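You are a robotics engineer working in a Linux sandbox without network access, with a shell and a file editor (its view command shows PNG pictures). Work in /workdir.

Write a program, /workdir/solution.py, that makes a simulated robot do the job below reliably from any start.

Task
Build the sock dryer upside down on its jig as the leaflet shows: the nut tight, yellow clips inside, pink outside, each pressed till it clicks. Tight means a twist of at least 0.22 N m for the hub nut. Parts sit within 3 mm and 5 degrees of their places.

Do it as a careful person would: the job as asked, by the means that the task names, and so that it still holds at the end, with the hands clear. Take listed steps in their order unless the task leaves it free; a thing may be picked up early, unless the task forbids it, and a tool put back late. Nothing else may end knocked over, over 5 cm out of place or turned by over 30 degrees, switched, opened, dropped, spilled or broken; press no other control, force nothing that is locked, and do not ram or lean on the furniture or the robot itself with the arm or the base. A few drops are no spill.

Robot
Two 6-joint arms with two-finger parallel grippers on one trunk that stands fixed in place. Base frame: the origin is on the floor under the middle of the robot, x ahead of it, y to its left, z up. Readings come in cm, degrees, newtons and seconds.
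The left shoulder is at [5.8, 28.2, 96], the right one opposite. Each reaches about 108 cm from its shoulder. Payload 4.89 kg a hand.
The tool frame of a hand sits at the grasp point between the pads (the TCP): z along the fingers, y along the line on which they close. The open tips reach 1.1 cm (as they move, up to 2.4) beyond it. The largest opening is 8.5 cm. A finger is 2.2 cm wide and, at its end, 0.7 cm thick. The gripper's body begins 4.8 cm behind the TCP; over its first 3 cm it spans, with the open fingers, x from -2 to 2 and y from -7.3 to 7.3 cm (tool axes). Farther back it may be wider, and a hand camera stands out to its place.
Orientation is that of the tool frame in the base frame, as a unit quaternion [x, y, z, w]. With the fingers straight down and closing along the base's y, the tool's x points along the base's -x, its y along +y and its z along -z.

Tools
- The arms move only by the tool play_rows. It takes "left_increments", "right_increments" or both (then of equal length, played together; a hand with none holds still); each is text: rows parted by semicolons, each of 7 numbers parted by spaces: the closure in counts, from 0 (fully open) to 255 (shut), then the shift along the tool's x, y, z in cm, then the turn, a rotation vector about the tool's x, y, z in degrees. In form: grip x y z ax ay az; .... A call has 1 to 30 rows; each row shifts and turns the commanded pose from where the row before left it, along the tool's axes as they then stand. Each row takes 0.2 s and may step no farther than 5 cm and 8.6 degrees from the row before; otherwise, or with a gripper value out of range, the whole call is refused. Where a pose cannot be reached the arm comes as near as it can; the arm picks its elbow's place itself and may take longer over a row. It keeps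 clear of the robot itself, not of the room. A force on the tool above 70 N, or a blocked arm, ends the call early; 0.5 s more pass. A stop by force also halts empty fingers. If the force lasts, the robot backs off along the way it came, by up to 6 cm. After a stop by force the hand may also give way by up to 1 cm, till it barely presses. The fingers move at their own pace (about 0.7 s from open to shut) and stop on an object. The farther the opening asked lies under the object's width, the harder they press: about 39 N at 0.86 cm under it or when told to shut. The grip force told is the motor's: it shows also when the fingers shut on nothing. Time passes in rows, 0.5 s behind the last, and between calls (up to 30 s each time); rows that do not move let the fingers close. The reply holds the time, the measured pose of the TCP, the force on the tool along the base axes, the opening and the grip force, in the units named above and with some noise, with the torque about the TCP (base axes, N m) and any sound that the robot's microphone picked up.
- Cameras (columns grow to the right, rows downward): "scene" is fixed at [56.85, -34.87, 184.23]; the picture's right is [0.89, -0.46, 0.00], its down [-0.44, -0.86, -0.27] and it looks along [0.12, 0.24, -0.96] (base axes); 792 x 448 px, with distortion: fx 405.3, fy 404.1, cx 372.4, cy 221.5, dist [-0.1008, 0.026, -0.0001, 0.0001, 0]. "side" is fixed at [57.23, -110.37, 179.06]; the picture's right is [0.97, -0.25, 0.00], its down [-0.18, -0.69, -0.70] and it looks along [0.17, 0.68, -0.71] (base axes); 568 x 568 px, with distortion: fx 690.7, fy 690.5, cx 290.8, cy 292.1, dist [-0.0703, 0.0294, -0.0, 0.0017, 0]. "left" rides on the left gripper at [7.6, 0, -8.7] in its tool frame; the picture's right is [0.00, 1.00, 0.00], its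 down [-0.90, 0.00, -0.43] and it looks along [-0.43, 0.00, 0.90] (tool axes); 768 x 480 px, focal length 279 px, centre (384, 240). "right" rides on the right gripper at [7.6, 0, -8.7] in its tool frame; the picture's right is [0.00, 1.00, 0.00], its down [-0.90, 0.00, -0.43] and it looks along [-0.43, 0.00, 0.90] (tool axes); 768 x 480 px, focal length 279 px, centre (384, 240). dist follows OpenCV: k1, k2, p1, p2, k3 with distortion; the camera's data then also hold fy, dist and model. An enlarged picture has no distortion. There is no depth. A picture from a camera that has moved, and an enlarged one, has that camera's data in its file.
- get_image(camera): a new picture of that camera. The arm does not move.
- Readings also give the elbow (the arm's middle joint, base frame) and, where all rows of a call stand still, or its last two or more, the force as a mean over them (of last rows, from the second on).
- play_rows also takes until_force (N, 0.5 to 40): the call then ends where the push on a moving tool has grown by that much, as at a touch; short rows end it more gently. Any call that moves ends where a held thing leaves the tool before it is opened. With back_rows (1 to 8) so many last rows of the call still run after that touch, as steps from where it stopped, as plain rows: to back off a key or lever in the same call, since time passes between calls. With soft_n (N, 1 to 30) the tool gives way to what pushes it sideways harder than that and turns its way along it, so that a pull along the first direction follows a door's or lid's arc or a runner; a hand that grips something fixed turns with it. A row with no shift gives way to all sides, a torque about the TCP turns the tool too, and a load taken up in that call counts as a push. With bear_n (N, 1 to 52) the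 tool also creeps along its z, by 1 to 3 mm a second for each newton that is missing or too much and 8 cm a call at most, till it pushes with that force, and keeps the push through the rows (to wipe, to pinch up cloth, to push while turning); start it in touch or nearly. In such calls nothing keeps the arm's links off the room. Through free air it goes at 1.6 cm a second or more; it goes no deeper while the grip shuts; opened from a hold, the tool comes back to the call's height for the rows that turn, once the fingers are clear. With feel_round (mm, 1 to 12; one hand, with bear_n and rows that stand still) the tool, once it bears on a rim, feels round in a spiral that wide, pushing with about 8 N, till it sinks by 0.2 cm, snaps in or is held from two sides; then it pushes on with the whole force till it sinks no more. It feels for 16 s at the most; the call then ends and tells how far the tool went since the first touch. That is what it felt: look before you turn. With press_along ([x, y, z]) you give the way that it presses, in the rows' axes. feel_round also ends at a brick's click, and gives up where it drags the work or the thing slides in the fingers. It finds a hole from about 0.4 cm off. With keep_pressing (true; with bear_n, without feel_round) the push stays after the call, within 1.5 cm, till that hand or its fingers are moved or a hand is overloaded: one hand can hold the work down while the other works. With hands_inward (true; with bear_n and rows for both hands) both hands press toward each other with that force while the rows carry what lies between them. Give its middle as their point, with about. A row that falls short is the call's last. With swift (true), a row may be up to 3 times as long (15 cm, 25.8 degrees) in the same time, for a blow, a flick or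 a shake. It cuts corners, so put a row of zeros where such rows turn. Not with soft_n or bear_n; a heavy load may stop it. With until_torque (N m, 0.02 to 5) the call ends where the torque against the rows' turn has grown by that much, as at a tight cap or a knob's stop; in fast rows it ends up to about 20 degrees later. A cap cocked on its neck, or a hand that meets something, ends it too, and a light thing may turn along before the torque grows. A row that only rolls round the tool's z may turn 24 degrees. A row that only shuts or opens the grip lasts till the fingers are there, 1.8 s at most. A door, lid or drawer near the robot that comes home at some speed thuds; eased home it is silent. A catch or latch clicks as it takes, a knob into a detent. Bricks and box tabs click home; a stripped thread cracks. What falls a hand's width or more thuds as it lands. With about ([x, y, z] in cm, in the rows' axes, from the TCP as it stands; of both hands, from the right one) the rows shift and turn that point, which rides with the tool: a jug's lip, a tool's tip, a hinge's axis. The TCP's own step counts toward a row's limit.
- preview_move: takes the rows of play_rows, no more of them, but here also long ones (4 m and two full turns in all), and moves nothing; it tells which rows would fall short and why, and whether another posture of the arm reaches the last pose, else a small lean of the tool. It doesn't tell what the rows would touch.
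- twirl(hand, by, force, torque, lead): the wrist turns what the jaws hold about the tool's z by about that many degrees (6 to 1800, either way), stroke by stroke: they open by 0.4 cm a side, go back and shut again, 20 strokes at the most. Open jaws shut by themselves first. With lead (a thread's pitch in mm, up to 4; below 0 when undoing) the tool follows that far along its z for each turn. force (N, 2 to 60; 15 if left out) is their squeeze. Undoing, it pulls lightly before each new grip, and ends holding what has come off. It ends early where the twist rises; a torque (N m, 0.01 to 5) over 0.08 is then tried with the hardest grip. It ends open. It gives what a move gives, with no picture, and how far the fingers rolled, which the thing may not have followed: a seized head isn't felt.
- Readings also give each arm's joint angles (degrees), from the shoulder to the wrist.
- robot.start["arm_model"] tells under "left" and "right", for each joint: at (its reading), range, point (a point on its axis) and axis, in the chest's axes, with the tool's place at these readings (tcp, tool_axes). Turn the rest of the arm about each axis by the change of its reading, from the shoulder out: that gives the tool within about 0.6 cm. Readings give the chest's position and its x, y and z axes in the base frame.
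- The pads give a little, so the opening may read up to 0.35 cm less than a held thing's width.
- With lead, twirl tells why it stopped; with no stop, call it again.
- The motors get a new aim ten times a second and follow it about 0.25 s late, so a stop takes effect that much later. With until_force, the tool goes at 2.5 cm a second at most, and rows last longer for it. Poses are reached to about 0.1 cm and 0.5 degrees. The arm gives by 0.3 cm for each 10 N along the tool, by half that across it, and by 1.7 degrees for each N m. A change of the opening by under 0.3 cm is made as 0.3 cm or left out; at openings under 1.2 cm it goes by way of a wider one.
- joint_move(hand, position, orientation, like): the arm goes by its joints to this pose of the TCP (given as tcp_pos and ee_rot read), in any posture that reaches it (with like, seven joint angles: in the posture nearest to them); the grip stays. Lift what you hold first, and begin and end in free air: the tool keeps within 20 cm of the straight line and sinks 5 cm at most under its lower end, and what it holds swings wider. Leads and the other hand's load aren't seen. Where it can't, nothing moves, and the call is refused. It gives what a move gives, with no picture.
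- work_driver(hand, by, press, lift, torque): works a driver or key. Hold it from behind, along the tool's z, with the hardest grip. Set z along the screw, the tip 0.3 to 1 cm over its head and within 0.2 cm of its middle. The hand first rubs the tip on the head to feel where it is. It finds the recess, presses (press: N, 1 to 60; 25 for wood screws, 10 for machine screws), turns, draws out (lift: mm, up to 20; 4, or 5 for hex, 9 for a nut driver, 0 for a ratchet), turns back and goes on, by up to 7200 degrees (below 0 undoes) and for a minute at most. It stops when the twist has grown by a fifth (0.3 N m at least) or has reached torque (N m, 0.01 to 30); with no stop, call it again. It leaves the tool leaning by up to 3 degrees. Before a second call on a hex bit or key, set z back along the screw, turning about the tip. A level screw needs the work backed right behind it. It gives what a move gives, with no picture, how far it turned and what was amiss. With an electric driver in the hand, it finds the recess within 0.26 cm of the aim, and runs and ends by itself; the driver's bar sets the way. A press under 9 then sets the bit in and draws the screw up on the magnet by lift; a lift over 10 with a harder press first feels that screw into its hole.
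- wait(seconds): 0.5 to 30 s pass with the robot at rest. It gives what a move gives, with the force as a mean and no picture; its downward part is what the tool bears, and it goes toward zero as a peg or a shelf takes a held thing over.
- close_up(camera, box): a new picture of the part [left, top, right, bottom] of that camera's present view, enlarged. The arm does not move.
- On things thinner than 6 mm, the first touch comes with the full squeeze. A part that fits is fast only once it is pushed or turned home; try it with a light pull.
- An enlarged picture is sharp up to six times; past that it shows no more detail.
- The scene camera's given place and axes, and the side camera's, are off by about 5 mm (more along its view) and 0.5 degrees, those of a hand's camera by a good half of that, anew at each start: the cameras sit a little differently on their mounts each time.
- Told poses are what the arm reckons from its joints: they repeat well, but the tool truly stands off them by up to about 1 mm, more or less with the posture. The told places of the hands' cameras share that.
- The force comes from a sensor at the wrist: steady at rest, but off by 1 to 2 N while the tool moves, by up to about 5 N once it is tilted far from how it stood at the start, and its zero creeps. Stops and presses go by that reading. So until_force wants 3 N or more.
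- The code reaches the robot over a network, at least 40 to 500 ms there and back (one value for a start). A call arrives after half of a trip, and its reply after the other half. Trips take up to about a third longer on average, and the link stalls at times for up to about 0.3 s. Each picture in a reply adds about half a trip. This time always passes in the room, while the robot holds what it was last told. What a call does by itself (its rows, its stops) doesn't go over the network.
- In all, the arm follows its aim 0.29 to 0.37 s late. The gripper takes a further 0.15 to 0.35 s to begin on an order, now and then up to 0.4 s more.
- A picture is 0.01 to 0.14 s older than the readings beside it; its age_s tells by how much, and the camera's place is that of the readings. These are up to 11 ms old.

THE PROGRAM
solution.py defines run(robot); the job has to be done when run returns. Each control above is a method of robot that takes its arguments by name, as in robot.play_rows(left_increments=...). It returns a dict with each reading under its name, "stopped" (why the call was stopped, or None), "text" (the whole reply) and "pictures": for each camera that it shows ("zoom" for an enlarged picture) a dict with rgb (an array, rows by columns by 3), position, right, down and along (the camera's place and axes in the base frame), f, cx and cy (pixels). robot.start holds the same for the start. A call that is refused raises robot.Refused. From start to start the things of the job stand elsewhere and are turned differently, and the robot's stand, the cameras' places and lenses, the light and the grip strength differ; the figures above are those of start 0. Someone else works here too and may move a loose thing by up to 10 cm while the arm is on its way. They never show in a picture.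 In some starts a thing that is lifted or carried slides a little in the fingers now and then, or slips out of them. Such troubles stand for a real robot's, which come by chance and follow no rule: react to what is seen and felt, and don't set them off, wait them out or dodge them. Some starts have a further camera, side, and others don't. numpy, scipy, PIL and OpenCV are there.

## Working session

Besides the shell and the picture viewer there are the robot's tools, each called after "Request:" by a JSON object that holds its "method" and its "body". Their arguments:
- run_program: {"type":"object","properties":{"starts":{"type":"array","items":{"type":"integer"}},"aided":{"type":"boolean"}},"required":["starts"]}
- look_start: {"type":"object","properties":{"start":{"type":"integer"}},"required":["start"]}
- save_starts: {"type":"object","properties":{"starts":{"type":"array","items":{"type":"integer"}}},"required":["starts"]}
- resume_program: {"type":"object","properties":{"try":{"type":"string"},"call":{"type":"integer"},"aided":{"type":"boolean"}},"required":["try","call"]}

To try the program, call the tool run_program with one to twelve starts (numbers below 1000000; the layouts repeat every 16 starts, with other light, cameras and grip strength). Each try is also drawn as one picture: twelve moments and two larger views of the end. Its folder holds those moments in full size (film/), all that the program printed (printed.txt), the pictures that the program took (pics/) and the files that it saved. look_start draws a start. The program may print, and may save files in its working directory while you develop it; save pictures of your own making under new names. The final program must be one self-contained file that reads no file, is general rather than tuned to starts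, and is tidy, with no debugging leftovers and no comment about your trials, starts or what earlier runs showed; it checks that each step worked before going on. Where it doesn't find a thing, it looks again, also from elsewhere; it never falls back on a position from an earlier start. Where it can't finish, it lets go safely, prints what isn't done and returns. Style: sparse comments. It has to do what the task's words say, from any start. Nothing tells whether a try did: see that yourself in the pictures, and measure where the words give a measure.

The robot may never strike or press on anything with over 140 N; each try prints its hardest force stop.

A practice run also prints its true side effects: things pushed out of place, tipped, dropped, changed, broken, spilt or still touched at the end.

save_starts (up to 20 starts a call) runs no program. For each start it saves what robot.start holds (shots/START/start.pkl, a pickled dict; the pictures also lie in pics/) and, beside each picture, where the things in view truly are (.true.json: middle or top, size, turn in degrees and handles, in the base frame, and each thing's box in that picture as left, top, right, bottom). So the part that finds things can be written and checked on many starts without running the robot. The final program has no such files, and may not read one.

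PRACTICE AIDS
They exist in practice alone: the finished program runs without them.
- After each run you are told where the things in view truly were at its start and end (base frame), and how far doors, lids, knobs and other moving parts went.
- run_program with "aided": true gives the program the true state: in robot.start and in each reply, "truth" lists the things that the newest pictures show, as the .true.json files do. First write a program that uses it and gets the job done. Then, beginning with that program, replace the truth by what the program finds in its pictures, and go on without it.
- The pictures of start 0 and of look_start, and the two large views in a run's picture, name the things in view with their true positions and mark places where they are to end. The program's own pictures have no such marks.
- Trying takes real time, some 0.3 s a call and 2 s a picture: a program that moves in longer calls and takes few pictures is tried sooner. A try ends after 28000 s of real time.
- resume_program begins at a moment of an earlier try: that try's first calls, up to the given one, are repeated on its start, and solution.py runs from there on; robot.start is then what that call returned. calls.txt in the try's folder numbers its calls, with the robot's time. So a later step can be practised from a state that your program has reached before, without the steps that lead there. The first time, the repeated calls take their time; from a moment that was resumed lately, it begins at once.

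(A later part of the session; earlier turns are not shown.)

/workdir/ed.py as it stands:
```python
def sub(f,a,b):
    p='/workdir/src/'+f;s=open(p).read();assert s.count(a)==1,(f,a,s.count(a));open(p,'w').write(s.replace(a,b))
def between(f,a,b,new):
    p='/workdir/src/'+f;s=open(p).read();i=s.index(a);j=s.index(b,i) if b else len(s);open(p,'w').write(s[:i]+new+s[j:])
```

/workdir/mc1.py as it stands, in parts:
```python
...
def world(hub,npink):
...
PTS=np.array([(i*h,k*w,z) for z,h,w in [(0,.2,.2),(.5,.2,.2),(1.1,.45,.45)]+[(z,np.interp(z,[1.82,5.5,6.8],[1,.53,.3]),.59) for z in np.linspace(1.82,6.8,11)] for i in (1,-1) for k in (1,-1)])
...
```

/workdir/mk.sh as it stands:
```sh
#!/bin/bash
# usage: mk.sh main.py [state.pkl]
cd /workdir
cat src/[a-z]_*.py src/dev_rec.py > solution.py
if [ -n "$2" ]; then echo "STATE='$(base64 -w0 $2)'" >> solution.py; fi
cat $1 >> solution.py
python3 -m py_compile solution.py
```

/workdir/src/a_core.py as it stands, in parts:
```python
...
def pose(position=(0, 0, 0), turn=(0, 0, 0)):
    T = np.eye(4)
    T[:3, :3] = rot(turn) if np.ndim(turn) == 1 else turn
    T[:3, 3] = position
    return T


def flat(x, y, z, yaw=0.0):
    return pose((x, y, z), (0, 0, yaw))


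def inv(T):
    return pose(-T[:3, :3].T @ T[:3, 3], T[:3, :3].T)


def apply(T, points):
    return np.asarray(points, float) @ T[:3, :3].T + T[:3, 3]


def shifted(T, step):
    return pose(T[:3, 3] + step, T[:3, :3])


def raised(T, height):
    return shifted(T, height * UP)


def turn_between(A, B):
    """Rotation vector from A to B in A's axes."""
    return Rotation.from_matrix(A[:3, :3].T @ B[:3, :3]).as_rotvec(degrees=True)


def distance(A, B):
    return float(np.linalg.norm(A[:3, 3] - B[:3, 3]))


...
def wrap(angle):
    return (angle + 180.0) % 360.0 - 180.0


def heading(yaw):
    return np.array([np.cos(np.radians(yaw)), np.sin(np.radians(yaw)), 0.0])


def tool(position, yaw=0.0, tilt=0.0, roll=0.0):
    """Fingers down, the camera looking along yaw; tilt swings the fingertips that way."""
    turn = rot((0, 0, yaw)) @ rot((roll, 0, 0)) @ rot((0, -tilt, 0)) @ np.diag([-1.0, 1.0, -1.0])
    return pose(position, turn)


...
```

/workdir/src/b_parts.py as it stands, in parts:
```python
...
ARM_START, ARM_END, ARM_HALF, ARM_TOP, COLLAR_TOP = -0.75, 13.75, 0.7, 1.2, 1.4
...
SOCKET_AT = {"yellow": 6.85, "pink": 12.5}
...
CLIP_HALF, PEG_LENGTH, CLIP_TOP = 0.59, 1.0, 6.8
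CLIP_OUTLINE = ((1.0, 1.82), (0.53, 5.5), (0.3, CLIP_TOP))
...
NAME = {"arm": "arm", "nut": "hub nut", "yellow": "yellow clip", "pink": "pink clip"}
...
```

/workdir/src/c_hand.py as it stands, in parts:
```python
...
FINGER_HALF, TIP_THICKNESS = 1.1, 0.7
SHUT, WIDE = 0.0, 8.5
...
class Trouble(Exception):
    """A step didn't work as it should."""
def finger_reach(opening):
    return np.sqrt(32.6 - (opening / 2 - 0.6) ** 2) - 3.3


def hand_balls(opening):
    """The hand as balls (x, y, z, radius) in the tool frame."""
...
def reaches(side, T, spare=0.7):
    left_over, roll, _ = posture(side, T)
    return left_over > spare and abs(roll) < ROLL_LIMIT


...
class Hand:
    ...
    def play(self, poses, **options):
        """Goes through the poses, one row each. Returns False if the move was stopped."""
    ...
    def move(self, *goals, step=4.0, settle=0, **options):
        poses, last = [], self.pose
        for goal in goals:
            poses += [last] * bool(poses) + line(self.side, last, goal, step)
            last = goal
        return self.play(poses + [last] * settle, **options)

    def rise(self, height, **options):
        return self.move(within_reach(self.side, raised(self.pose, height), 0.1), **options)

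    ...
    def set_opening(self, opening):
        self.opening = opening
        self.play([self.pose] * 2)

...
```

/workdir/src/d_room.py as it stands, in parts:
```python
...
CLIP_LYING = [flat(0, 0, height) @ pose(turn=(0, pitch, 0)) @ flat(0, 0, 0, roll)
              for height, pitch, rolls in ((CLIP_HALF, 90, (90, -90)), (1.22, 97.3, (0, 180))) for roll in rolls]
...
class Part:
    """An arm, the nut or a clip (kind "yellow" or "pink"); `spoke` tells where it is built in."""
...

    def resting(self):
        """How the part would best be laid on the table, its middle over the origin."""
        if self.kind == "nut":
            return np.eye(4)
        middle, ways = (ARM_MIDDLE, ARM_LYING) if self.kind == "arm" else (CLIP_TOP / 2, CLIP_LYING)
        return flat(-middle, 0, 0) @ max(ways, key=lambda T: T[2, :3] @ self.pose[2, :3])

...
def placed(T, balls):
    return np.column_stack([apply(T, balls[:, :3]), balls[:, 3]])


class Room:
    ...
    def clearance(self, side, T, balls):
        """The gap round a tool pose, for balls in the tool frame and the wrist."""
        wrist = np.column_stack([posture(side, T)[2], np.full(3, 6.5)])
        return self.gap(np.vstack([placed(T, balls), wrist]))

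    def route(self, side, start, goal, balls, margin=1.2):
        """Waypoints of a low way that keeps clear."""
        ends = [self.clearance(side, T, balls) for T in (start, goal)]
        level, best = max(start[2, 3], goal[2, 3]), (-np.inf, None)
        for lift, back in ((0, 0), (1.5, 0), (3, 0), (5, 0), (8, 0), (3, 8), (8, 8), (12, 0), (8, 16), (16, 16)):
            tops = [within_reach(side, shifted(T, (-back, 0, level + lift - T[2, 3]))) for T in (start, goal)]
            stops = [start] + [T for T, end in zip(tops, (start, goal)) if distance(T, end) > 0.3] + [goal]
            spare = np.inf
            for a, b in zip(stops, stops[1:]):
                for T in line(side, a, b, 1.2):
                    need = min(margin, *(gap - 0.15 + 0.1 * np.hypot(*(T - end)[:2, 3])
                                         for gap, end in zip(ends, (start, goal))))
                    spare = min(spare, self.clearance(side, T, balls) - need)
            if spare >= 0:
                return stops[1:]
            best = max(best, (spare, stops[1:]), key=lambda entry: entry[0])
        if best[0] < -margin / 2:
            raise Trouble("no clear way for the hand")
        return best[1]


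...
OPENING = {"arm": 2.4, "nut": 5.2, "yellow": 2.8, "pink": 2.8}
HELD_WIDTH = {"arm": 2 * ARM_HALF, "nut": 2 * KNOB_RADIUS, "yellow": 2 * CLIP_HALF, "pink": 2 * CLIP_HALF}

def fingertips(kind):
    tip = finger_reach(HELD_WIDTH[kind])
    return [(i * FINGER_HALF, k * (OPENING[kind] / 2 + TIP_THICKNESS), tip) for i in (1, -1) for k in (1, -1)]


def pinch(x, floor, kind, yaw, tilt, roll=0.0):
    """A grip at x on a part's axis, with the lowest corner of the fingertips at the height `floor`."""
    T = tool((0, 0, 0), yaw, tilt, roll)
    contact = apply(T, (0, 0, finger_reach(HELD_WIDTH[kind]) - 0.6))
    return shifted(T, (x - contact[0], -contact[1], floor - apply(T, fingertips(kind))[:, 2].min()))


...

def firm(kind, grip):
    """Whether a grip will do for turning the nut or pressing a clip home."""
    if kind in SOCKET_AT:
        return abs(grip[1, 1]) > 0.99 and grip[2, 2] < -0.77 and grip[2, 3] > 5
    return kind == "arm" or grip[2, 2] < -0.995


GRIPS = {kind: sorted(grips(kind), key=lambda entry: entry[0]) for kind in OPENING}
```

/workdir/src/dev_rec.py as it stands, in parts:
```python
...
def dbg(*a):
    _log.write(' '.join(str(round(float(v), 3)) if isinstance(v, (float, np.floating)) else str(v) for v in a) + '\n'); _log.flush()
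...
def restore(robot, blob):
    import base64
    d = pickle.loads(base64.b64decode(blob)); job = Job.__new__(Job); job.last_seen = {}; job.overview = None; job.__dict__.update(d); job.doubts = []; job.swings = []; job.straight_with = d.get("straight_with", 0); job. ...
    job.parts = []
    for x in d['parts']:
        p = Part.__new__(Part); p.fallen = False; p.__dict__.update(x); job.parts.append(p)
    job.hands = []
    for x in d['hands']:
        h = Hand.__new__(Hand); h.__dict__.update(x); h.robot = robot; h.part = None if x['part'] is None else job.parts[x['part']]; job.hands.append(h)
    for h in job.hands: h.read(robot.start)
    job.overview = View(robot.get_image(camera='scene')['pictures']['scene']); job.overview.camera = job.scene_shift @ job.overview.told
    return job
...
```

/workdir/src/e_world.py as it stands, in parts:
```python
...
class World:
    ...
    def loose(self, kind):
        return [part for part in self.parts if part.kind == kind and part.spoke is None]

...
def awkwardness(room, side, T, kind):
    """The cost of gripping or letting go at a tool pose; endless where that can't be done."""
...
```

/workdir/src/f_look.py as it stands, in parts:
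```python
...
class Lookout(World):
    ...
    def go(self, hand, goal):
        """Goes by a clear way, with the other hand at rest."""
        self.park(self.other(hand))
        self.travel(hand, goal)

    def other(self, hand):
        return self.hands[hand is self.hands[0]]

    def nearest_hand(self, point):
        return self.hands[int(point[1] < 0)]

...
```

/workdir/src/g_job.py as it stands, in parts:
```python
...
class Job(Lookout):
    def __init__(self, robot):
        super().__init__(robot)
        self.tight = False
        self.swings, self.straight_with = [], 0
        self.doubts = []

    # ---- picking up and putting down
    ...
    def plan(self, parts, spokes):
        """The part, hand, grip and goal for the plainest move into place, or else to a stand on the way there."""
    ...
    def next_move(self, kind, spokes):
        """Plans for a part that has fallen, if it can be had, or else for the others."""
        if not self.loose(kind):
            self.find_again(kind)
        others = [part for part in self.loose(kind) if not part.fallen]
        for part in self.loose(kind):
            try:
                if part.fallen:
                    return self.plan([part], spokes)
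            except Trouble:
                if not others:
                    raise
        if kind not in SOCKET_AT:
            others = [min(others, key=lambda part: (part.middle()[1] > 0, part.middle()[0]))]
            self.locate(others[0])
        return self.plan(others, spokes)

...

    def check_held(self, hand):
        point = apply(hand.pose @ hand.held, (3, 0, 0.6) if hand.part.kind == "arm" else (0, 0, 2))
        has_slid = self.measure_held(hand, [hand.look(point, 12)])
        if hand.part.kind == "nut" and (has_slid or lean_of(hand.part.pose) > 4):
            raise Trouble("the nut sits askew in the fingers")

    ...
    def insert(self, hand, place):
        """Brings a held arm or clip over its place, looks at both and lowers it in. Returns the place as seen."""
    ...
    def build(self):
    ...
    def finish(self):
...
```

```bash
cd /workdir; cat > mc2.py <<'F'
from mc1 import *
def sample2(w,rng):
    room=w.room()
    def gap(T): return room.gap(np.column_stack([apply(T,PTS)+(0,0,.03),np.zeros(len(PTS))]))
    while True:
        r=15*np.sqrt(rng.uniform(.07,1));a=rng.uniform(0,360);yaw=rng.uniform(0,360);rest0=flat(-3.4,0,0)@CLIP_LYING[rng.integers(4)]
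        sg=rng.choice([-1,1])
        for pitch in range(0,45,2):
            T=w.jig@flat(*(r*heading(a))[:2],0,yaw)@pose(turn=(0,sg*pitch,0))@rest0
            T=raised(T,74.8-apply(T,PTS)[:,2].min())
            if gap(T)>=0: return T,r,pitch>0
def pinches(part):
    axis=part.pose[:3,2]; yaw0=np.degrees(np.arctan2(axis[1],axis[0])); P=apply(part.pose,PTS); out=[]
    for z in (3.4,2.4,4.4,5.4,1.4,6.1):
        point=apply(part.pose,(0,0,z))
        for skew in (0,15,-15,30,-30,45,-45)+((90,80,-80) if z==3.4 else ()):
            for flip in (0,180):
                for tilt in (0,15,-15,30,-30,45,-45):
                    for roll in (0,12,-12,24,-24):
                        out.append((abs(z-3.4)/2+(abs(skew) if abs(skew)<60 else 110-abs(skew))/12+abs(tilt)/30+abs(roll)/10,point,yaw0+skew+flip,tilt,roll))
    for cost,point,yaw,tilt,roll in sorted(out,key=lambda e:e[0]):
        T=tool(point,yaw,tilt,roll); L=apply(inv(T),P); y=L[np.abs(L[:,0])<1.4,1] if abs(wrap(2*(yaw-yaw0)))<120 else L[:,1]
        opening=np.ptp(y)+0.7
        if opening<8.4: yield cost,T@flat(0,(y.max()+y.min())/2,0.3-finger_reach(opening)+(0 if not(tilt or roll) else -0.0)-0.5),opening
if __name__=='__main__':
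    rng=np.random.default_rng(0);res=[]
    for n in range(150):
        w=world((rng.choice([78.2,83.2]),rng.choice([-14,-9,-4,1])),rng.integers(0,6)); T,r,lean=sample2(w,rng)
        p=Part('pink',T);p.fallen=True;w.parts.append(p);room=w.room(p)
        ok=any(awkwardness(room,s,T@g,'pink')<np.inf for c,g in GRIPS['pink'] for s in ('left','right'))
        c=0
        if not ok:
            c=np.inf
            for cost,T2,o in pinches(p):
                T2=T2@flat(0,0,0.5)
                if any(reaches(s,T2) and room.clearance(s,T2,hand_balls(o))>0.05 for s in ('left','right')): c=cost;break
            print('%.1f'%r,lean,'%.1f'%c,end=' | ')
        res.append((r,lean,ok,c<np.inf))
    res=np.array(res,float);print()
    for lo,hi in ((3,7),(7,10),(10,12),(12,15)):
        for l in (0,1):
            m=(res[:,0]>lo)&(res[:,0]<hi)&(res[:,1]==l); print(lo,hi,l,m.sum(),res[m,2].sum(),res[m,3].sum())
F
time python3 mc2.py
```

```text
10.2 True 1.5 | 14.5 False inf | 8.2 False inf | 14.4 False 2.2 | 9.9 False 1.3 | 9.1 False 2.6 | 12.3 False 2.2 | 13.2 False 3.0 | 10.6 False 3.0 | 10.0 False 2.2 | 11.4 False 3.0 | 7.2 False inf | 10.7 True 1.5 | 9.1 True 1.0 | 12.3 False inf | 9.8 False 2.2 | 11.0 False 3.0 | 14.5 True 7.2 | 12.4 True 3.4 | 9.3 True 2.2 | 14.7 False 2.2 | 8.1 True 2.5 | 13.0 False inf | 8.4 False 1.2 | 11.0 True 4.0 | 
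3 7 0 0 0.0 0.0
3 7 1 8 8.0 8.0
7 10 0 20 13.0 18.0
7 10 1 17 14.0 17.0
10 12 0 20 17.0 20.0
10 12 1 14 11.0 14.0
12 15 0 53 46.0 50.0
12 15 1 18 16.0 18.0
real	0m10.132s
user	0m9.976s
sys	0m0.060s
```

```bash
cd /workdir; python3 - <<'F'
from ed import *
between('d_room.py','def fingertips(kind)','def pinch(','''def tip_corners(width, opening):
    """The fingertips' outer corners, as far out as they come while they shut from an opening to a width."""
    return [(i * FINGER_HALF, k * (opening / 2 + TIP_THICKNESS), finger_reach(width)) for i in (1, -1) for k in (1, -1)]


def fingertips(kind):
    return tip_corners(HELD_WIDTH[kind], OPENING[kind])


''')
sub('d_room.py','''def firm(kind''','''def tight_pinches(part):
    """Tool poses with openings, the plainest first, that can lift an arm or a clip however it lies."""
    surface = part.surface()
    middle = part.middle()
    along = part.pose[:3, 0 if part.kind == "arm" else 2]
    spots = np.arange(-6, 6.1, 1.5) if part.kind == "arm" else np.arange(-2.1, 2.9, 0.7)
    ways = [(spot, skew) for spot in spots for skew in range(-48, 49, 12)] + [(0, skew) for skew in (80, 90, 100)]
    options = [(abs(spot) / 2 + min(abs(skew), 36) / 12 + abs(tilt) / 30 + abs(roll) / 10, spot, skew + flip, tilt, roll)
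               for spot, skew in ways for flip in (0, 180) for tilt in range(-45, 46, 15) for roll in (0, 9, -9, 18, -18)]
    for _, spot, skew, tilt, roll in sorted(options):
        T = tool(middle + spot * along, np.degrees(np.arctan2(along[1], along[0])) + skew, tilt, roll)
        x, y, _ = apply(inv(T), surface).T
        y = y[np.abs(x) < FINGER_HALF + 0.3]
        width = np.ptp(y)
        if width + 0.7 < WIDE:
            T = T @ flat(0, (y.max() + y.min()) / 2, 0.3 - finger_reach(width))
            lowest = apply(T, tip_corners(width, width + 0.7))[:, 2].min()
            yield raised(T, (middle + spot * along)[2] - 0.42 - lowest), width + 0.7


def firm(kind''')
sub('d_room.py','''    def resting(self):''','''    def surface(self):
        """Points along the long edges of an arm or a clip, in the base frame."""
        if self.kind == "arm":
            sections = [(x, y, z) for x in np.linspace(ARM_START, ARM_END, 30) for y in (-ARM_HALF, ARM_HALF) for z in (0, ARM_TOP)]
        else:
            halves, heights = zip((0.25, 0), (0.6, PEG_LENGTH), *CLIP_OUTLINE)
            sections = [(i * np.interp(z, heights, halves), k * min(CLIP_HALF, 0.25 + z / 2), z)
                        for z in np.linspace(0, CLIP_TOP, 23) for i in (1, -1) for k in (1, -1)]
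        return apply(self.pose, sections)

    def resting(self):''')
F
cat > mc3.py <<'F'
from mc2 import *
rng=np.random.default_rng(1);res=[]
for n in range(400):
    w=world((rng.choice([78.2,83.2]),rng.choice([-14,-9,-4,1])),rng.integers(0,6)); T,r,lean=sample2(w,rng)
    p=Part('pink',T);p.fallen=True;w.parts.append(p);room=w.room(p)
    ok=any(awkwardness(room,s,T@g,'pink')<np.inf for c,g in GRIPS['pink'] for s in ('left','right'))
    k=0
    if not ok:
        k=-1
        for i,(T2,o) in enumerate(tight_pinches(p)):
            if any(reaches(s,T2) and reaches(s,raised(T2,7),.3) and room.clearance(s,T2,hand_balls(o))>0.1 for s in ('left','right')): k=i;break
        if k<0:
            m=apply(inv(w.jig),p.middle());print('none r %.1f at %.0f axis-rel %.0f lean %s'%(r,np.degrees(np.arctan2(m[1],m[0])),wrap(2*(np.degrees(np.arctan2(T[1,2],T[0,2])-np.arctan2(m[1],m[0]))))/2,lean),'flat' if abs(T[2,1])>.7 else 'lever')
    res.append((ok,k>=0))
print(np.mean(res,0))
F
time python3 mc3.py
```

```text
[0.845 1.   ]
real	0m28.668s
user	0m28.122s
sys	0m0.092s
```

```bash
cd /workdir; python3 - <<'F'
from ed import *
between('g_job.py','''        for part in self.loose(kind):
            try:''','''        if kind not in SOCKET_AT:
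            others = [min''','''        for part in self.loose(kind):
            if part.fallen:
                try:
                    return self.plan([part], spokes)
                except Trouble:
                    if kind != "nut" and self.lift_out(part):
                        raise Trouble(f"the {NAME[kind]} lay in a tight spot and must be laid down anew")
                    if not others:
                        raise
''')
sub('g_job.py','''    def check_held(self, hand):''','''    def lift_out(self, part):
        """Takes a part up by any new pinch that fits. Returns whether there was one."""
        room, first = self.room(part), self.nearest_hand(part.middle())
        for T, opening in tight_pinches(part):
            if any(distance(T, other) < 0.6 and np.linalg.norm(turn_between(T, other)) < 11 for other in self.pinches):
                continue
            for hand in (first, self.other(first)):
                if reaches(hand.side, T) and reaches(hand.side, raised(T, 8.5), 0.3) \\
                        and room.clearance(hand.side, T, hand_balls(opening)) > 0.1:
                    dbg("lift_out", hand.side, opening, (inv(part.pose) @ T)[:3])
                    self.pinches.append(T)
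                    hand.opening = opening
                    self.go(hand, raised(T, 4))
                    hand.move(raised(T, 2), settle=1)
                    hand.move(T, until_force=5)
                    hand.set_opening(SHUT)
                    hand.part, hand.held = part, inv(hand.pose) @ part.pose
                    hand.rise(8.5, step=1.5)
                    return True
        return False

    def check_held(self, hand):''')
sub('g_job.py','        self.doubts = []\n','        self.pinches, self.doubts = [], []\n')
sub('dev_rec.py','job.swings = [];','job.swings = []; job.pinches = [];')
sub('d_room.py','((0, 0), (1.5, 0), (3, 0), (5, 0), (8, 0),','((0, 0), (1.5, 0), (3, 0), (5, 0), (6.5, 0), (8, 0),')
F
cat > t4.py <<'F'
def droppy(job, seed, chance, kinds, where='dryer'):
    rng=np.random.default_rng(seed); insert=job.insert; count={}
    def insert2(hand, place):
        kind=hand.part.kind
        if kind in kinds and not hand.part.fallen and rng.random()<chance:
            for _ in range(50):
                r=rng.uniform(3,13)*heading(rng.uniform(0,360)); h=rng.uniform(0,3)
                if where=='any' and rng.random()<0.5: r=np.array([rng.uniform(-8,10),hand.sign*rng.uniform(15,38),0])
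                T=(place@inv(hand.held)).copy(); T[:2,3]=job.jig[:2,3]+r[:2]
                balls=np.vstack([hand_balls(2.8),placed(hand.held,hand.part.balls())])
                for k in range(20):
                    if job.room(hand.part).clearance(hand.side,T,balls)>1.2: break
                    T=raised(T,0.7)
                T=raised(T,h)
                if reaches(hand.side,T): break
            job.go(hand,T); dbg('DROP',kind,r,T[2,3])
            hand.opening=OPENING[kind]; hand.play([shifted(hand.pose,k*0.8*heading(seed*77+len(count))) for k in range(1,5)]); count[len(count)]=1
            hand.set_opening(SHUT)
            raise Trouble('dropped')
        return insert(hand, place)
    job.insert=insert2
    global checkpoint
    cp=checkpoint
    def checkpoint(j):
        del j.insert; cp(j); j.insert=insert2
F
cp t4.py t5.py; cat >> t5.py <<'F'
def main(robot):
    job=restore(robot,STATE)
    droppy(job,1,0.7,('yellow','pink'))
    job.build();job.finish()
F
grep -n "^checkpoint\|^plan yellow\|^plan pink" runs/027_start7/log.txt | grep -B1 "plan" | cut -c1-40 | head -20
```

```text
320:checkpoint 198
321:plan yellow 2.988 left (array([0. , 
349:checkpoint 217
350:plan yellow 2.084 left (array([0. , 
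379:checkpoint 237
380:plan yellow 1.55 left (array([0. , 0
409:checkpoint 256
410:plan yellow 2.754 left (array([0. , 
439:checkpoint 276
440:plan yellow 2.311 left (array([0. , 
467:checkpoint 295
468:plan yellow 2.95 left (array([0. , 0
497:checkpoint 316
498:plan pink 5.059 right (array([0. , 0
528:checkpoint 338
529:plan pink 1.444 right (array([0. , 0
557:checkpoint 357
558:plan pink 1.156 right (array([0. , 0
588:checkpoint 378
589:plan pink 3.111 right (array([0. , 0
```

```bash
cd /workdir; ./mk.sh t5.py runs/027_start7/state_256.pkl
```

```text
(no output)
```

Request:
{"method": "resume_program", "body": {"try": "027_start7", "call": 256, "aided": true}}

```text
start 7: the program ran to its end; ended at 1766 s after 504 calls; force stops 0; side effects: none; picture: runs/028_start7/film.png
truly, at the start (base frame, cm): dryer arm middle [66.4, 31.0, 74.7], turned 76.0 degrees; dryer arm middle [73.5, -27.3, 74.7], turned 80.0 degrees; dryer arm middle [59.9, 33.2, 74.7], turned -90.0 degrees; dryer arm middle [92.1, -24.2, 74.7], turned -100.0 degrees; dryer arm middle [66.2, 17.1, 74.7], turned -150.0 degrees; dryer arm middle [65.7, -28.0, 74.7], turned -69.0 degrees; hub nut middle [82.0, 47.2, 75.2], turned -93.0 degrees; yellow sock clip middle [80.0, 38.0, 78.0], turned -90.0 degrees; yellow sock clip middle [80.0, 32.5, 78.0], turned -90.0 degrees; yellow sock clip middle [80.0, 27.0, 78.0], turned -90.0 degrees; yellow sock clip middle [85.6, 38.0, 78.0], turned -90.0 degrees; yellow sock clip middle [85.6, 32.5, 78.0], turned -90.0 degrees; yellow sock clip middle [85.6, 27.0, 78.0], turned -90.0 degrees; pink sock clip middle [80.0, -25.0, 78.0], turned -90.0 degrees; pink sock clip middle [80.0, -30.5, 78.0], turned -90.0 degrees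; pink sock clip middle [80.0, -36.0, 78.0], turned -90.0 degrees
truly, at the end (base frame, cm): dryer arm middle [86.0, -2.9, 76.3], turned -26.0 degrees; dryer arm middle [70.6, 5.4, 76.3], turned 151.0 degrees; dryer arm middle [70.7, -3.3, 76.3], turned -150.0 degrees; dryer arm middle [78.1, 9.8, 76.3], turned 91.0 degrees; dryer arm middle [85.8, 5.4, 76.3], turned 31.0 degrees; dryer arm middle [78.4, -7.7, 76.3], turned -89.0 degrees; hub nut middle [78.3, 1.1, 78.0], turned -131.0 degrees; yellow sock clip middle [78.4, -8.0, 79.4], turned 91.0 degrees; yellow sock clip middle [78.1, 10.2, 79.4], turned -89.0 degrees; yellow sock clip middle [86.3, -3.1, 79.4], turned 152.0 degrees; yellow sock clip middle [70.3, 5.5, 79.4], turned 150.0 degrees; yellow sock clip middle [80.6, 9.0, 78.2], turned 91.0 degrees; yellow sock clip middle [86.1, 5.6, 79.4], turned -150.0 degrees; pink sock clip middle [80.0, -25.0, 78.0], turned -90.0 degrees; pink sock clip middle [80.0, -30.5, 78.0], turned -90.0 degrees; pink sock clip middle [80.0, -36.0, 78.0], turned -90.0 degrees
Trouble: dropped.
Trouble: dropped.
Trouble: the fingers missed the yellow clip.
Trouble: the fingers missed the yellow clip.
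Trouble: the fingers missed the yellow clip.
Trouble: the yellow clip isn't where it was.
Trouble: the yellow clip lay in a tight spot and must be laid down anew.
Trouble: dropped.
Trouble: the yellow clip isn't where it was.
Trouble: dropped.
Trouble: dropped.
Trouble: dropped.
Trouble: the fingers missed the yellow clip.
Trouble: the yellow clip isn't where it was.
Trouble: the yellow clip isn't where it was.
Trouble: no grip for the yellow clip.
Trouble: no grip for the yellow clip.
Trouble: no grip for the yellow clip.
Trouble: no grip for the yellow clip.
Trouble: no grip for the yellow clip.
Trouble: no grip for the yellow clip.
Trouble: no grip for the yellow clip.
Trouble: no grip for the yellow clip.
Not done: the yellow clips; the pink clips; the last check.
```

```bash
cd /workdir; cat > rl.sh <<'F'
#!/bin/bash
# recovery digest of a run
grep -n -v "^   #\|^       \[\|^off\|^checkpoint\|^base\|^jig\|^slid\|^collars" $1/log.txt | sed -e 's/(array(\[\[.*//' -e 's/array//g' -e 's/  */ /g' -e 's/T:est-true/T/' | cut -c1-${2:-150} | uniq -f1
F
chmod +x rl.sh; ./rl.sh runs/028_start7 | grep -v "^[0-9]*:plan yellow inf" | head -120
```

```text
2:plan yellow 2.754 left (([0. , 0. , 5.8]), ([-0.985, 0. , -0.174]), ([ 0.174, 0. , -0.985]), ([78.217, -8.053, 75.995]), -90)
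5:measure yellow [-0.134 0.011 -0.013 0.924 -0.106 -0.081] 1.0 74 T [-0.05 0.07 -0.01] yaw -0.4 tilt 0.9/0
9:measure yellow [-0.013 0.025 0.003 0.084 0.196 0.529] 1.0 75 T [-0.07 0.1 -0.01] yaw 0.2 tilt 1.0/0
13:DROP yellow [7.716 9.84 0. ] 84.612
16:TROUBLE dropped
23:spots yellow [86.683 14.008 74. ] [([82.211, 10.897, 75.5 ])]
30:inspect yellow [82.211 10.897 75.5 ] 
33:settled [-0.031 -0.042 -0.1 ] T [-0.08 -0. -0.01] yaw -0.1 tilt 97.3/97
36:plan yellow 10.107 left (([-2.127, 0. , 3.288]), ([-0.379, -0. , 0.925]), ([ 0.925, -0. , 0.379]), ([78.192, 22.069, 75.215]), None)
39:measure yellow [ 0.095 0.005 0.002 -0.001 0.001 0.179] 0.803 132 T [ 0.01 0. -0.01] yaw 0.0 tilt 97.3/97
43:measure yellow [ 0.001 -0.001 0.002 -0.001 0.001 0.021] 0.822 118 T [ 0.01 0. -0.01] yaw 0.1 tilt 97.3/97
51:plan yellow 6.949 left (([-2.256, -0. , 4.964]), ([ 0.569, -0. , 0.822]), ([ 0.822, 0. , -0.569]), ([80.052, 27.089, 74.6 ]), None)
54:measure yellow [ 0.121 0.082 -0.007 0. 0.011 0.082] 1.0 85 T [ 0.04 0.06 -0.02] yaw -0.0 tilt 97.3/97
58:measure yellow [-0.087 -0.017 0.029 -0. 0.002 -0.01 ] 0.92 88 T [-0.05 0.04 0.01] yaw -0.0 tilt 97.3/97
64:held yellow [ 0.027 0.056 0.004 -0.201 0.34 0.002] 0.848 33 T [-0.06 0. 0.02] yaw -0.1 tilt 0.4/0
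75:measure yellow [-0.069 0.056 -0.003 0.411 -0.127 0.048] 0.805 82 T [-0.04 -0.05 0.01] yaw 0.0 tilt 0.4/0
77:plan yellow 2.343 left (([0. , 0. , 5.8]), ([-0.985, 0. , -0.174]), ([ 0.174, 0. , -0.985]), ([78.217, -8.053, 75.995]), -90)
80:measure yellow [ 0.048 0.124 -0.008 0.143 -0.271 0.333] 1.0 75 T [ 0.01 0.07 -0. ] yaw 0.4 tilt 0.7/0
84:measure yellow [-0.005 0.019 0.007 0.263 -0.208 0.205] 1.0 75 T [0.01 0.09 0.01] yaw 0.6 tilt 1.0/0
88:DROP yellow [ 3.393 -6.388 0. ] 84.417
91:TROUBLE dropped
99:spots yellow [82.355 -2.225 74. ] [([81.453, -3.691, 75.5 ])]
106:inspect yellow [81.453 -3.691 75.5 ] 
109:settled [0. 0. 0.] T [ 0.11 -0.11 0.1 ] yaw 7.5 tilt 65.8/67
112:plan yellow 16.497 left (([-2.863, 0.28 , 6.701]), ([ 0.555, -0.139, 0.82 ]), ([ 0.806, -0.155, -0.571]), ([85.652, 27.06 , 74.6 ]), None)
115:measure yellow [-0.184 0.193 0.003 0. 0.006 -0.983] 0.777 94 T [-0.08 0.08 0.11] yaw 6.5 tilt 65.8/67
119:measure yellow [ 0.058 0.02 -0.004 -0.007 -0.006 0.736] 0.853 95 T [-0.02 0.1 0.1 ] yaw 7.2 tilt 65.8/67
121:TROUBLE the fingers missed the yellow clip
129:plan yellow 15.066 right (([-2.732, -0.363, 5.025]), ([ 0.374, 0.054, -0.926]), ([0.904, 0.201, 0.377]), ([ 74.624, -16.425, 75.215]), None)
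132:measure yellow [ 0.135 -0.311 -0.008 -0. 0.003 0.274] 0.69 129 T [ 0.11 -0.21 0.09] yaw 6.5 tilt 65.8/67
136:measure yellow [-0.003 -0.056 -0.009 0.002 0.004 0.646] 0.533 120 T [ 0.11 -0.26 0.08] yaw 7.1 tilt 65.8/67
138:TROUBLE the fingers missed the yellow clip
146:plan yellow 15.92 left (([-2.863, 0.28 , 6.701]), ([ 0.555, -0.139, 0.82 ]), ([ 0.806, -0.155, -0.571]), ([85.652, 27.06 , 74.6 ]), None)
149:measure yellow [-0.127 0.283 -0. -0. -0. 6.51 ] 0.457 94 T [-0.12 0.02 0.08] yaw 18.7 tilt 65.8/70
153:measure yellow [ 0.051 0.068 -0.003 -0.001 -0.005 0.081] 0.719 96 T [-0.06 0.09 0.08] yaw 18.7 tilt 65.8/70
155:TROUBLE the fingers missed the yellow clip
163:plan yellow 16.269 left (([-2.525, 0.242, 5.107]), ([ 0.662, -0.159, 0.733]), ([ 0.721, -0.134, -0.68 ]), ([80.052, 27.089, 74.6 ]), None)
166:measure yellow [-0.018 0.165 0.001 -0. -0.001 -0.397] 0.855 76 T [-0.08 0.25 0.08] yaw 18.3 tilt 65.8/70
170:measure yellow [-0.002 -0.139 -0.002 -0.001 0. 0.166] 0.651 83 T [-0.08 0.11 0.08] yaw 19.5 tilt 65.8/70
176:held yellow [-0.097 0.055 0.022 -0.135 -1.872 -0.055] 0.26 50 T [ 0.03 -0.06 0.12] yaw 8.8 tilt 1.8/5
178:SLID
186:stir 0.07 [-0.016 -0.001 0.366]
188:stir 0.13 [ 0.022 -0.037 0.351]
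190:stir 0.2 [-0.029 -0.06 0.338]
192:stir 0.3 [ 0.073 -0.055 0.279]
196:measure yellow [0. 0. 0. 0. 0. 0.] 0.0 99 T [2.28 4.48 3.22] yaw -2.1 tilt 0.0/97
197:TROUBLE the yellow clip isn't where it was
205:spots yellow [79.984 26.98 74. ] [([77.701, 22.577, 75.5 ])]
212:inspect yellow [77.701 22.577 75.5 ] 
215:settled [0. 0. 0.] T [-0.03 0.09 0.11] yaw 80.2 tilt 97.1/97
217:lift_out left 2.75 [[ 0.102 -0.561 0.821 -1.621]
218: [ 0.069 0.828 0.557 -1.099]
219: [-0.992 -0. 0.123 3.157]]
225:TROUBLE the yellow clip lay in a tight spot and must be laid down anew
235:spots yellow [74.799 22.039 74. ] [([74.177, 22.39 , 75.5 ])]
242:inspect yellow [74.177 22.39 75.5 ] 
245:settled [-0.012 0.021 -0.066] T [-0. 0.12 -0.01] yaw 0.0 tilt 97.3/97
248:plan yellow 8.325 left (([-2.256, -0. , 4.964]), ([ 0.569, -0. , 0.822]), ([ 0.822, 0. , -0.569]), ([80.052, 27.089, 74.6 ]), None)
251:measure yellow [ 0.002 -0.145 0.013 -0. -0.002 -0.313] 0.894 85 T [-0. -0.03 0. ] yaw -0.3 tilt 97.3/97
255:measure yellow [ 0.028 0.389 0.015 -0.001 0. 0.133] 0.791 86 T [0.03 0.36 0.02] yaw -0.1 tilt 97.3/97
261:held yellow [ 0.073 0.022 -0.029 -0.045 1.695 0.011] 0.643 28 T [-0.1 -0.12 0.34] yaw -0.4 tilt 1.8/0
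263:SLID
273:measure yellow [-0.033 0.047 -0.003 0.386 -0.038 0.236] 0.78 82 T [-0.09 -0.07 0.01] yaw 0.2 tilt 0.4/0
275:plan yellow 2.343 left (([0. , 0. , 5.8]), ([-0.985, 0. , -0.174]), ([ 0.174, 0. , -0.985]), ([78.217, -8.053, 75.995]), -90)
278:measure yellow [ 0.062 0.118 -0.007 0.136 -0.438 0.041] 1.0 75 T [-0.03 0.05 0.01] yaw 0.2 tilt 0.7/0
282:measure yellow [ 0.004 0.013 0.006 0.325 -0.265 0.015] 1.0 74 T [-0.02 0.06 0.01] yaw 0.2 tilt 1.1/0
286:DROP yellow [ 0.072 -3.275 0. ] 86.958
289:TROUBLE dropped
296:spots yellow [78.965 0.96 74. ] [([83.215, -5.796, 75.5 ])]
304:inspect yellow [83.215 -5.796 75.5 ] 
307:settled [0. 0. 0.] T [ 0.03 -0.12 0.02] yaw -0.5 tilt 94.2/94
310:plan yellow 10.485 right (([-0. , 2.347, 4.905]), ([-0. , 0.5 , -0.866]), ([ 0. , -0.866, -0.5 ]), ([80.052, 27.089, 74.6 ]), None)
313:measure yellow [ 0.016 -0.1 0. -0. 0. 0.33 ] 0.722 133 T [ 0.04 -0.22 0.02] yaw -0.2 tilt 94.2/94
317:measure yellow [ 0.016 -0.031 0.002 -0.001 -0. -0.099] 0.714 133 T [ 0.06 -0.25 0.02] yaw -0.3 tilt 94.2/94
323:held yellow [ 0.123 -0.033 -0.102 0.303 0.075 0.033] 0.598 107 T [ 0.1 -0.24 -0.02] yaw -11.2 tilt 0.7/1
332:stir 0.07 [0.005 0.062 1.123]
334:stir 0.13 [ 0.046 -0.103 0.295]
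338:measure yellow [-0.044 -0.028 0. -0.127 -0.227 -1.679] 0.364 110 T [ 0.04 -0.09 -0.03] yaw -12.9 tilt 0.2/0
339:TROUBLE the yellow clip isn't where it was
345:plan yellow 3.848 left (([0. , 0. , 5.8]), ([-0.985, 0. , -0.174]), ([ 0.174, 0. , -0.985]), ([78.217, -8.053, 75.995]), -90)
348:measure yellow [-0.034 -0.02 -0.007 0.148 -1.482 0.949] 0.842 76 T [ 0.12 -0.03 -0.01] yaw -10.3 tilt 1.5/0
352:measure yellow [-0.018 0.077 -0.003 0.405 0.135 0.478] 0.88 75 T [ 0.1 0.05 -0.01] yaw -9.9 tilt 1.5/0
356:DROP yellow [-3.571 10.282 0. ] 87.376
359:TROUBLE dropped
366:spots yellow [75.317 14.414 74. ] [([71.053, 19.67 , 75.5 ])]
373:inspect yellow [71.053 19.67 75.5 ] 
376:settled [-0.017 -0.005 -0.175] T [-0.08 0.06 -0.01] yaw 0.2 tilt 90.0/91
379:plan yellow 8.167 left (([-0. , 2.347, 4.905]), ([-0. , -0.5 , 0.866]), ([ 0. , -0.866, -0.5 ]), ([80.052, 27.089, 74.6 ]), None)
382:measure yellow [ 0.001 -0.089 0.005 -0.007 0.003 0.227] 0.764 110 T [-0.08 -0.02 -0. ] yaw 0.4 tilt 90.0/91
386:measure yellow [-0.048 -0.11 -0.004 0.001 0. 0.065] 0.46 100 T [-0.13 -0.13 -0.01] yaw 0.5 tilt 90.0/91
392:held yellow [-0.044 0.049 0.049 -0.116 -1.02 -0.076] 0.596 57 T [-0.06 0.01 -0.17] yaw 0.7 tilt 0.9/0
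394:SLID
402:stir 0.07 [ 0.058 -0.066 1.122]
404:stir 0.13 [ 0.021 -0.011 1.105]
406:stir 0.2 [-0.017 -0.055 0.134]
410:measure yellow [ 0.001 0.053 -0. 0.331 0.302 -1.29 ] 0.77 100 T [-0.08 -0.07 0.02] yaw 0.7 tilt 0.5/0
412:plan yellow 2.343 left (([0. , 0. , 5.8]), ([-0.985, 0. , -0.174]), ([ 0.174, 0. , -0.985]), ([78.217, -8.053, 75.995]), -90)
416:measure yellow [ 0.009 0.065 0.001 0.267 0.223 -0.708] 1.0 75 T [-0.07 -0. 0.02] yaw -0.0 tilt 0.8/0
420:measure yellow [ 0.004 -0.016 0.014 0.174 0.064 -0.334] 1.0 76 T [-0.07 -0.02 0.03] yaw -0.3 tilt 1.0/0
425:DROP yellow [2.027 6.733 0. ] 87.461
428:TROUBLE dropped
435:spots yellow [80.883 11.001 74. ] [([81.464, 8.427, 75.5 ])]
442:inspect yellow [81.464 8.427 75.5 ] 
445:settled [0. 0. 0.] T [-0.03 0.02 -0.06] yaw -1.7 tilt 0.8/1
448:plan yellow 4.633 left (([0. , 0. , 5.8]), ([-0.985, 0. , -0.174]), ([ 0.174, 0. , -0.985]), ([78.217, -8.053, 75.995]), -90)
451:measure yellow [-0.161 -0.01 0.001 0.65 -0.005 0.345] 1.0 74 T [-0.05 0.08 0. ] yaw 0.1 tilt 0.7/0
455:measure yellow [ 0.017 -0.028 0.015 -0.114 -0.031 -0.012] 1.0 75 T [-0.04 0.05 0.02] yaw 0.0 tilt 0.5/0
462:held yellow [ 0.009 0.048 0.05 0.139 2.13 -0.043] 0.929 28 T [-0.03 -0.05 0.02] yaw 0.4 tilt 2.1/0
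472:pressed [-2.9 -1.7 19.3] 0.16 heard: snap
477:plan yellow 2.391 left (([0. , 0. , 5.8]), ([-0.985, 0. , -0.174]), ([ 0.174, 0. , -0.985]), ([70.334, 5.681, 75.996]), 150)
480:measure yellow [-0.163 -0.008 -0.003 0.786 0.009 0.074] 1.0 75 T [-0.06 0.05 -0. ] yaw -0.2 tilt 0.8/0
484:measure yellow [ 0.002 0.001 0.01 0.232 -0.075 -0.021] 1.0 75 T [-0.05 0.05 0.01] yaw -0.2 tilt 1.0/0
488:DROP yellow [ 7.794 -0.948 0. ] 89.563
491:TROUBLE dropped
498:spots yellow [86.435 3.294 74. ] [([84.29 , -3.159, 75.5 ])]
506:inspect yellow [84.29 -3.159 75.5 ] 
509:settled [0. 0. 0.] T [ 0.02 -0.09 0.11] yaw 0.6 tilt 88.8/90
512:plan yellow 11.274 left (([-0. , 2.347, 6.705]), ([-0. , 0.5 , -0.866]), ([ 0. , -0.866, -0.5 ]), ([85.652, 27.06 , 74.6 ]), None)
516:measure yellow [-0.102 0.048 0.003 0.001 -0. -0.183] 0.767 133 T [-0.08 -0.04 0.11] yaw 0.4 tilt 88.8/90
520:measure yellow [-0.011 -0.011 0.001 0.001 0.001 -0.052] 0.699 133 T [-0.1 -0.05 0.12] yaw 0.3 tilt 88.8/90
```

```bash
cd /workdir; ls; wc -l src/*.py; cat mk.sh; cat t1.py t2.py t4.py t5.py
```

```text
__pycache__
bl1.py
cal0.py
col1.py
col2.py
col3.py
dev.py
ed.py
fitclip.py
hk.py
ins.py
kin0.py
last.sh
lf.py
lib0.py
mc1.py
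mc2.py
mc3.py
mk.sh
mont.py
pics
pl.py
rl.sh
rp.py
runs
shots
show.py
sm.sh
solution.py
src
src_bak1
src_bak2
src_bak3
src_bak4
start0
sv.py
t0.py
t1.py
t2.py
t3.py
t4.py
t5.py
ta.py
td.py
th.py
th2.py
tn.py
tri.py
ty.py
v
  295 src/a_core.py
  113 src/b_parts.py
  230 src/b_search.py
  195 src/c_hand.py
  189 src/d_room.py
   61 src/dev_rec.py
  117 src/e_world.py
  284 src/f_look.py
  461 src/g_job.py
 1945 total
#!/bin/bash
# usage: mk.sh main.py [state.pkl]
cd /workdir
cat src/[a-z]_*.py src/dev_rec.py > solution.py
if [ -n "$2" ]; then echo "STATE='$(base64 -w0 $2)'" >> solution.py; fi
cat $1 >> solution.py
python3 -m py_compile solution.py
def main(robot):
    job=Job(robot)
    job.build();job.finish()
def main(robot):
    job=restore(robot,STATE)
    job.recover()
    job.build();job.finish()
def droppy(job, seed, chance, kinds, where='dryer'):
    rng=np.random.default_rng(seed); insert=job.insert; count={}
    def insert2(hand, place):
        kind=hand.part.kind
        if kind in kinds and not hand.part.fallen and rng.random()<chance:
            for _ in range(50):
                r=rng.uniform(3,13)*heading(rng.uniform(0,360)); h=rng.uniform(0,3)
                if where=='any' and rng.random()<0.5: r=np.array([rng.uniform(-8,10),hand.sign*rng.uniform(15,38),0])
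                T=(place@inv(hand.held)).copy(); T[:2,3]=job.jig[:2,3]+r[:2]
                balls=np.vstack([hand_balls(2.8),placed(hand.held,hand.part.balls())])
                for k in range(20):
                    if job.room(hand.part).clearance(hand.side,T,balls)>1.2: break
                    T=raised(T,0.7)
                T=raised(T,h)
                if reaches(hand.side,T): break
            job.go(hand,T); dbg('DROP',kind,r,T[2,3])
            hand.opening=OPENING[kind]; hand.play([shifted(hand.pose,k*0.8*heading(seed*77+len(count))) for k in range(1,5)]); count[len(count)]=1
            hand.set_opening(SHUT)
            raise Trouble('dropped')
        return insert(hand, place)
    job.insert=insert2
    global checkpoint
    cp=checkpoint
    def checkpoint(j):
        del j.insert; cp(j); j.insert=insert2
def droppy(job, seed, chance, kinds, where='dryer'):
    rng=np.random.default_rng(seed); insert=job.insert; count={}
    def insert2(hand, place):
        kind=hand.part.kind
        if kind in kinds and not hand.part.fallen and rng.random()<chance:
            for _ in range(50):
                r=rng.uniform(3,13)*heading(rng.uniform(0,360)); h=rng.uniform(0,3)
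                if where=='any' and rng.random()<0.5: r=np.array([rng.uniform(-8,10),hand.sign*rng.uniform(15,38),0])
                T=(place@inv(hand.held)).copy(); T[:2,3]=job.jig[:2,3]+r[:2]
                balls=np.vstack([hand_balls(2.8),placed(hand.held,hand.part.balls())])
                for k in range(20):
                    if job.room(hand.part).clearance(hand.side,T,balls)>1.2: break
                    T=raised(T,0.7)
                T=raised(T,h)
                if reaches(hand.side,T): break
            job.go(hand,T); dbg('DROP',kind,r,T[2,3])
            hand.opening=OPENING[kind]; hand.play([shifted(hand.pose,k*0.8*heading(seed*77+len(count))) for k in range(1,5)]); count[len(count)]=1
            hand.set_opening(SHUT)
            raise Trouble('dropped')
        return insert(hand, place)
    job.insert=insert2
    global checkpoint
    cp=checkpoint
    def checkpoint(j):
        del j.insert; cp(j); j.insert=insert2
def main(robot):
    job=restore(robot,STATE)
    droppy(job,1,0.7,('yellow','pink'))
    job.build();job.finish()
```

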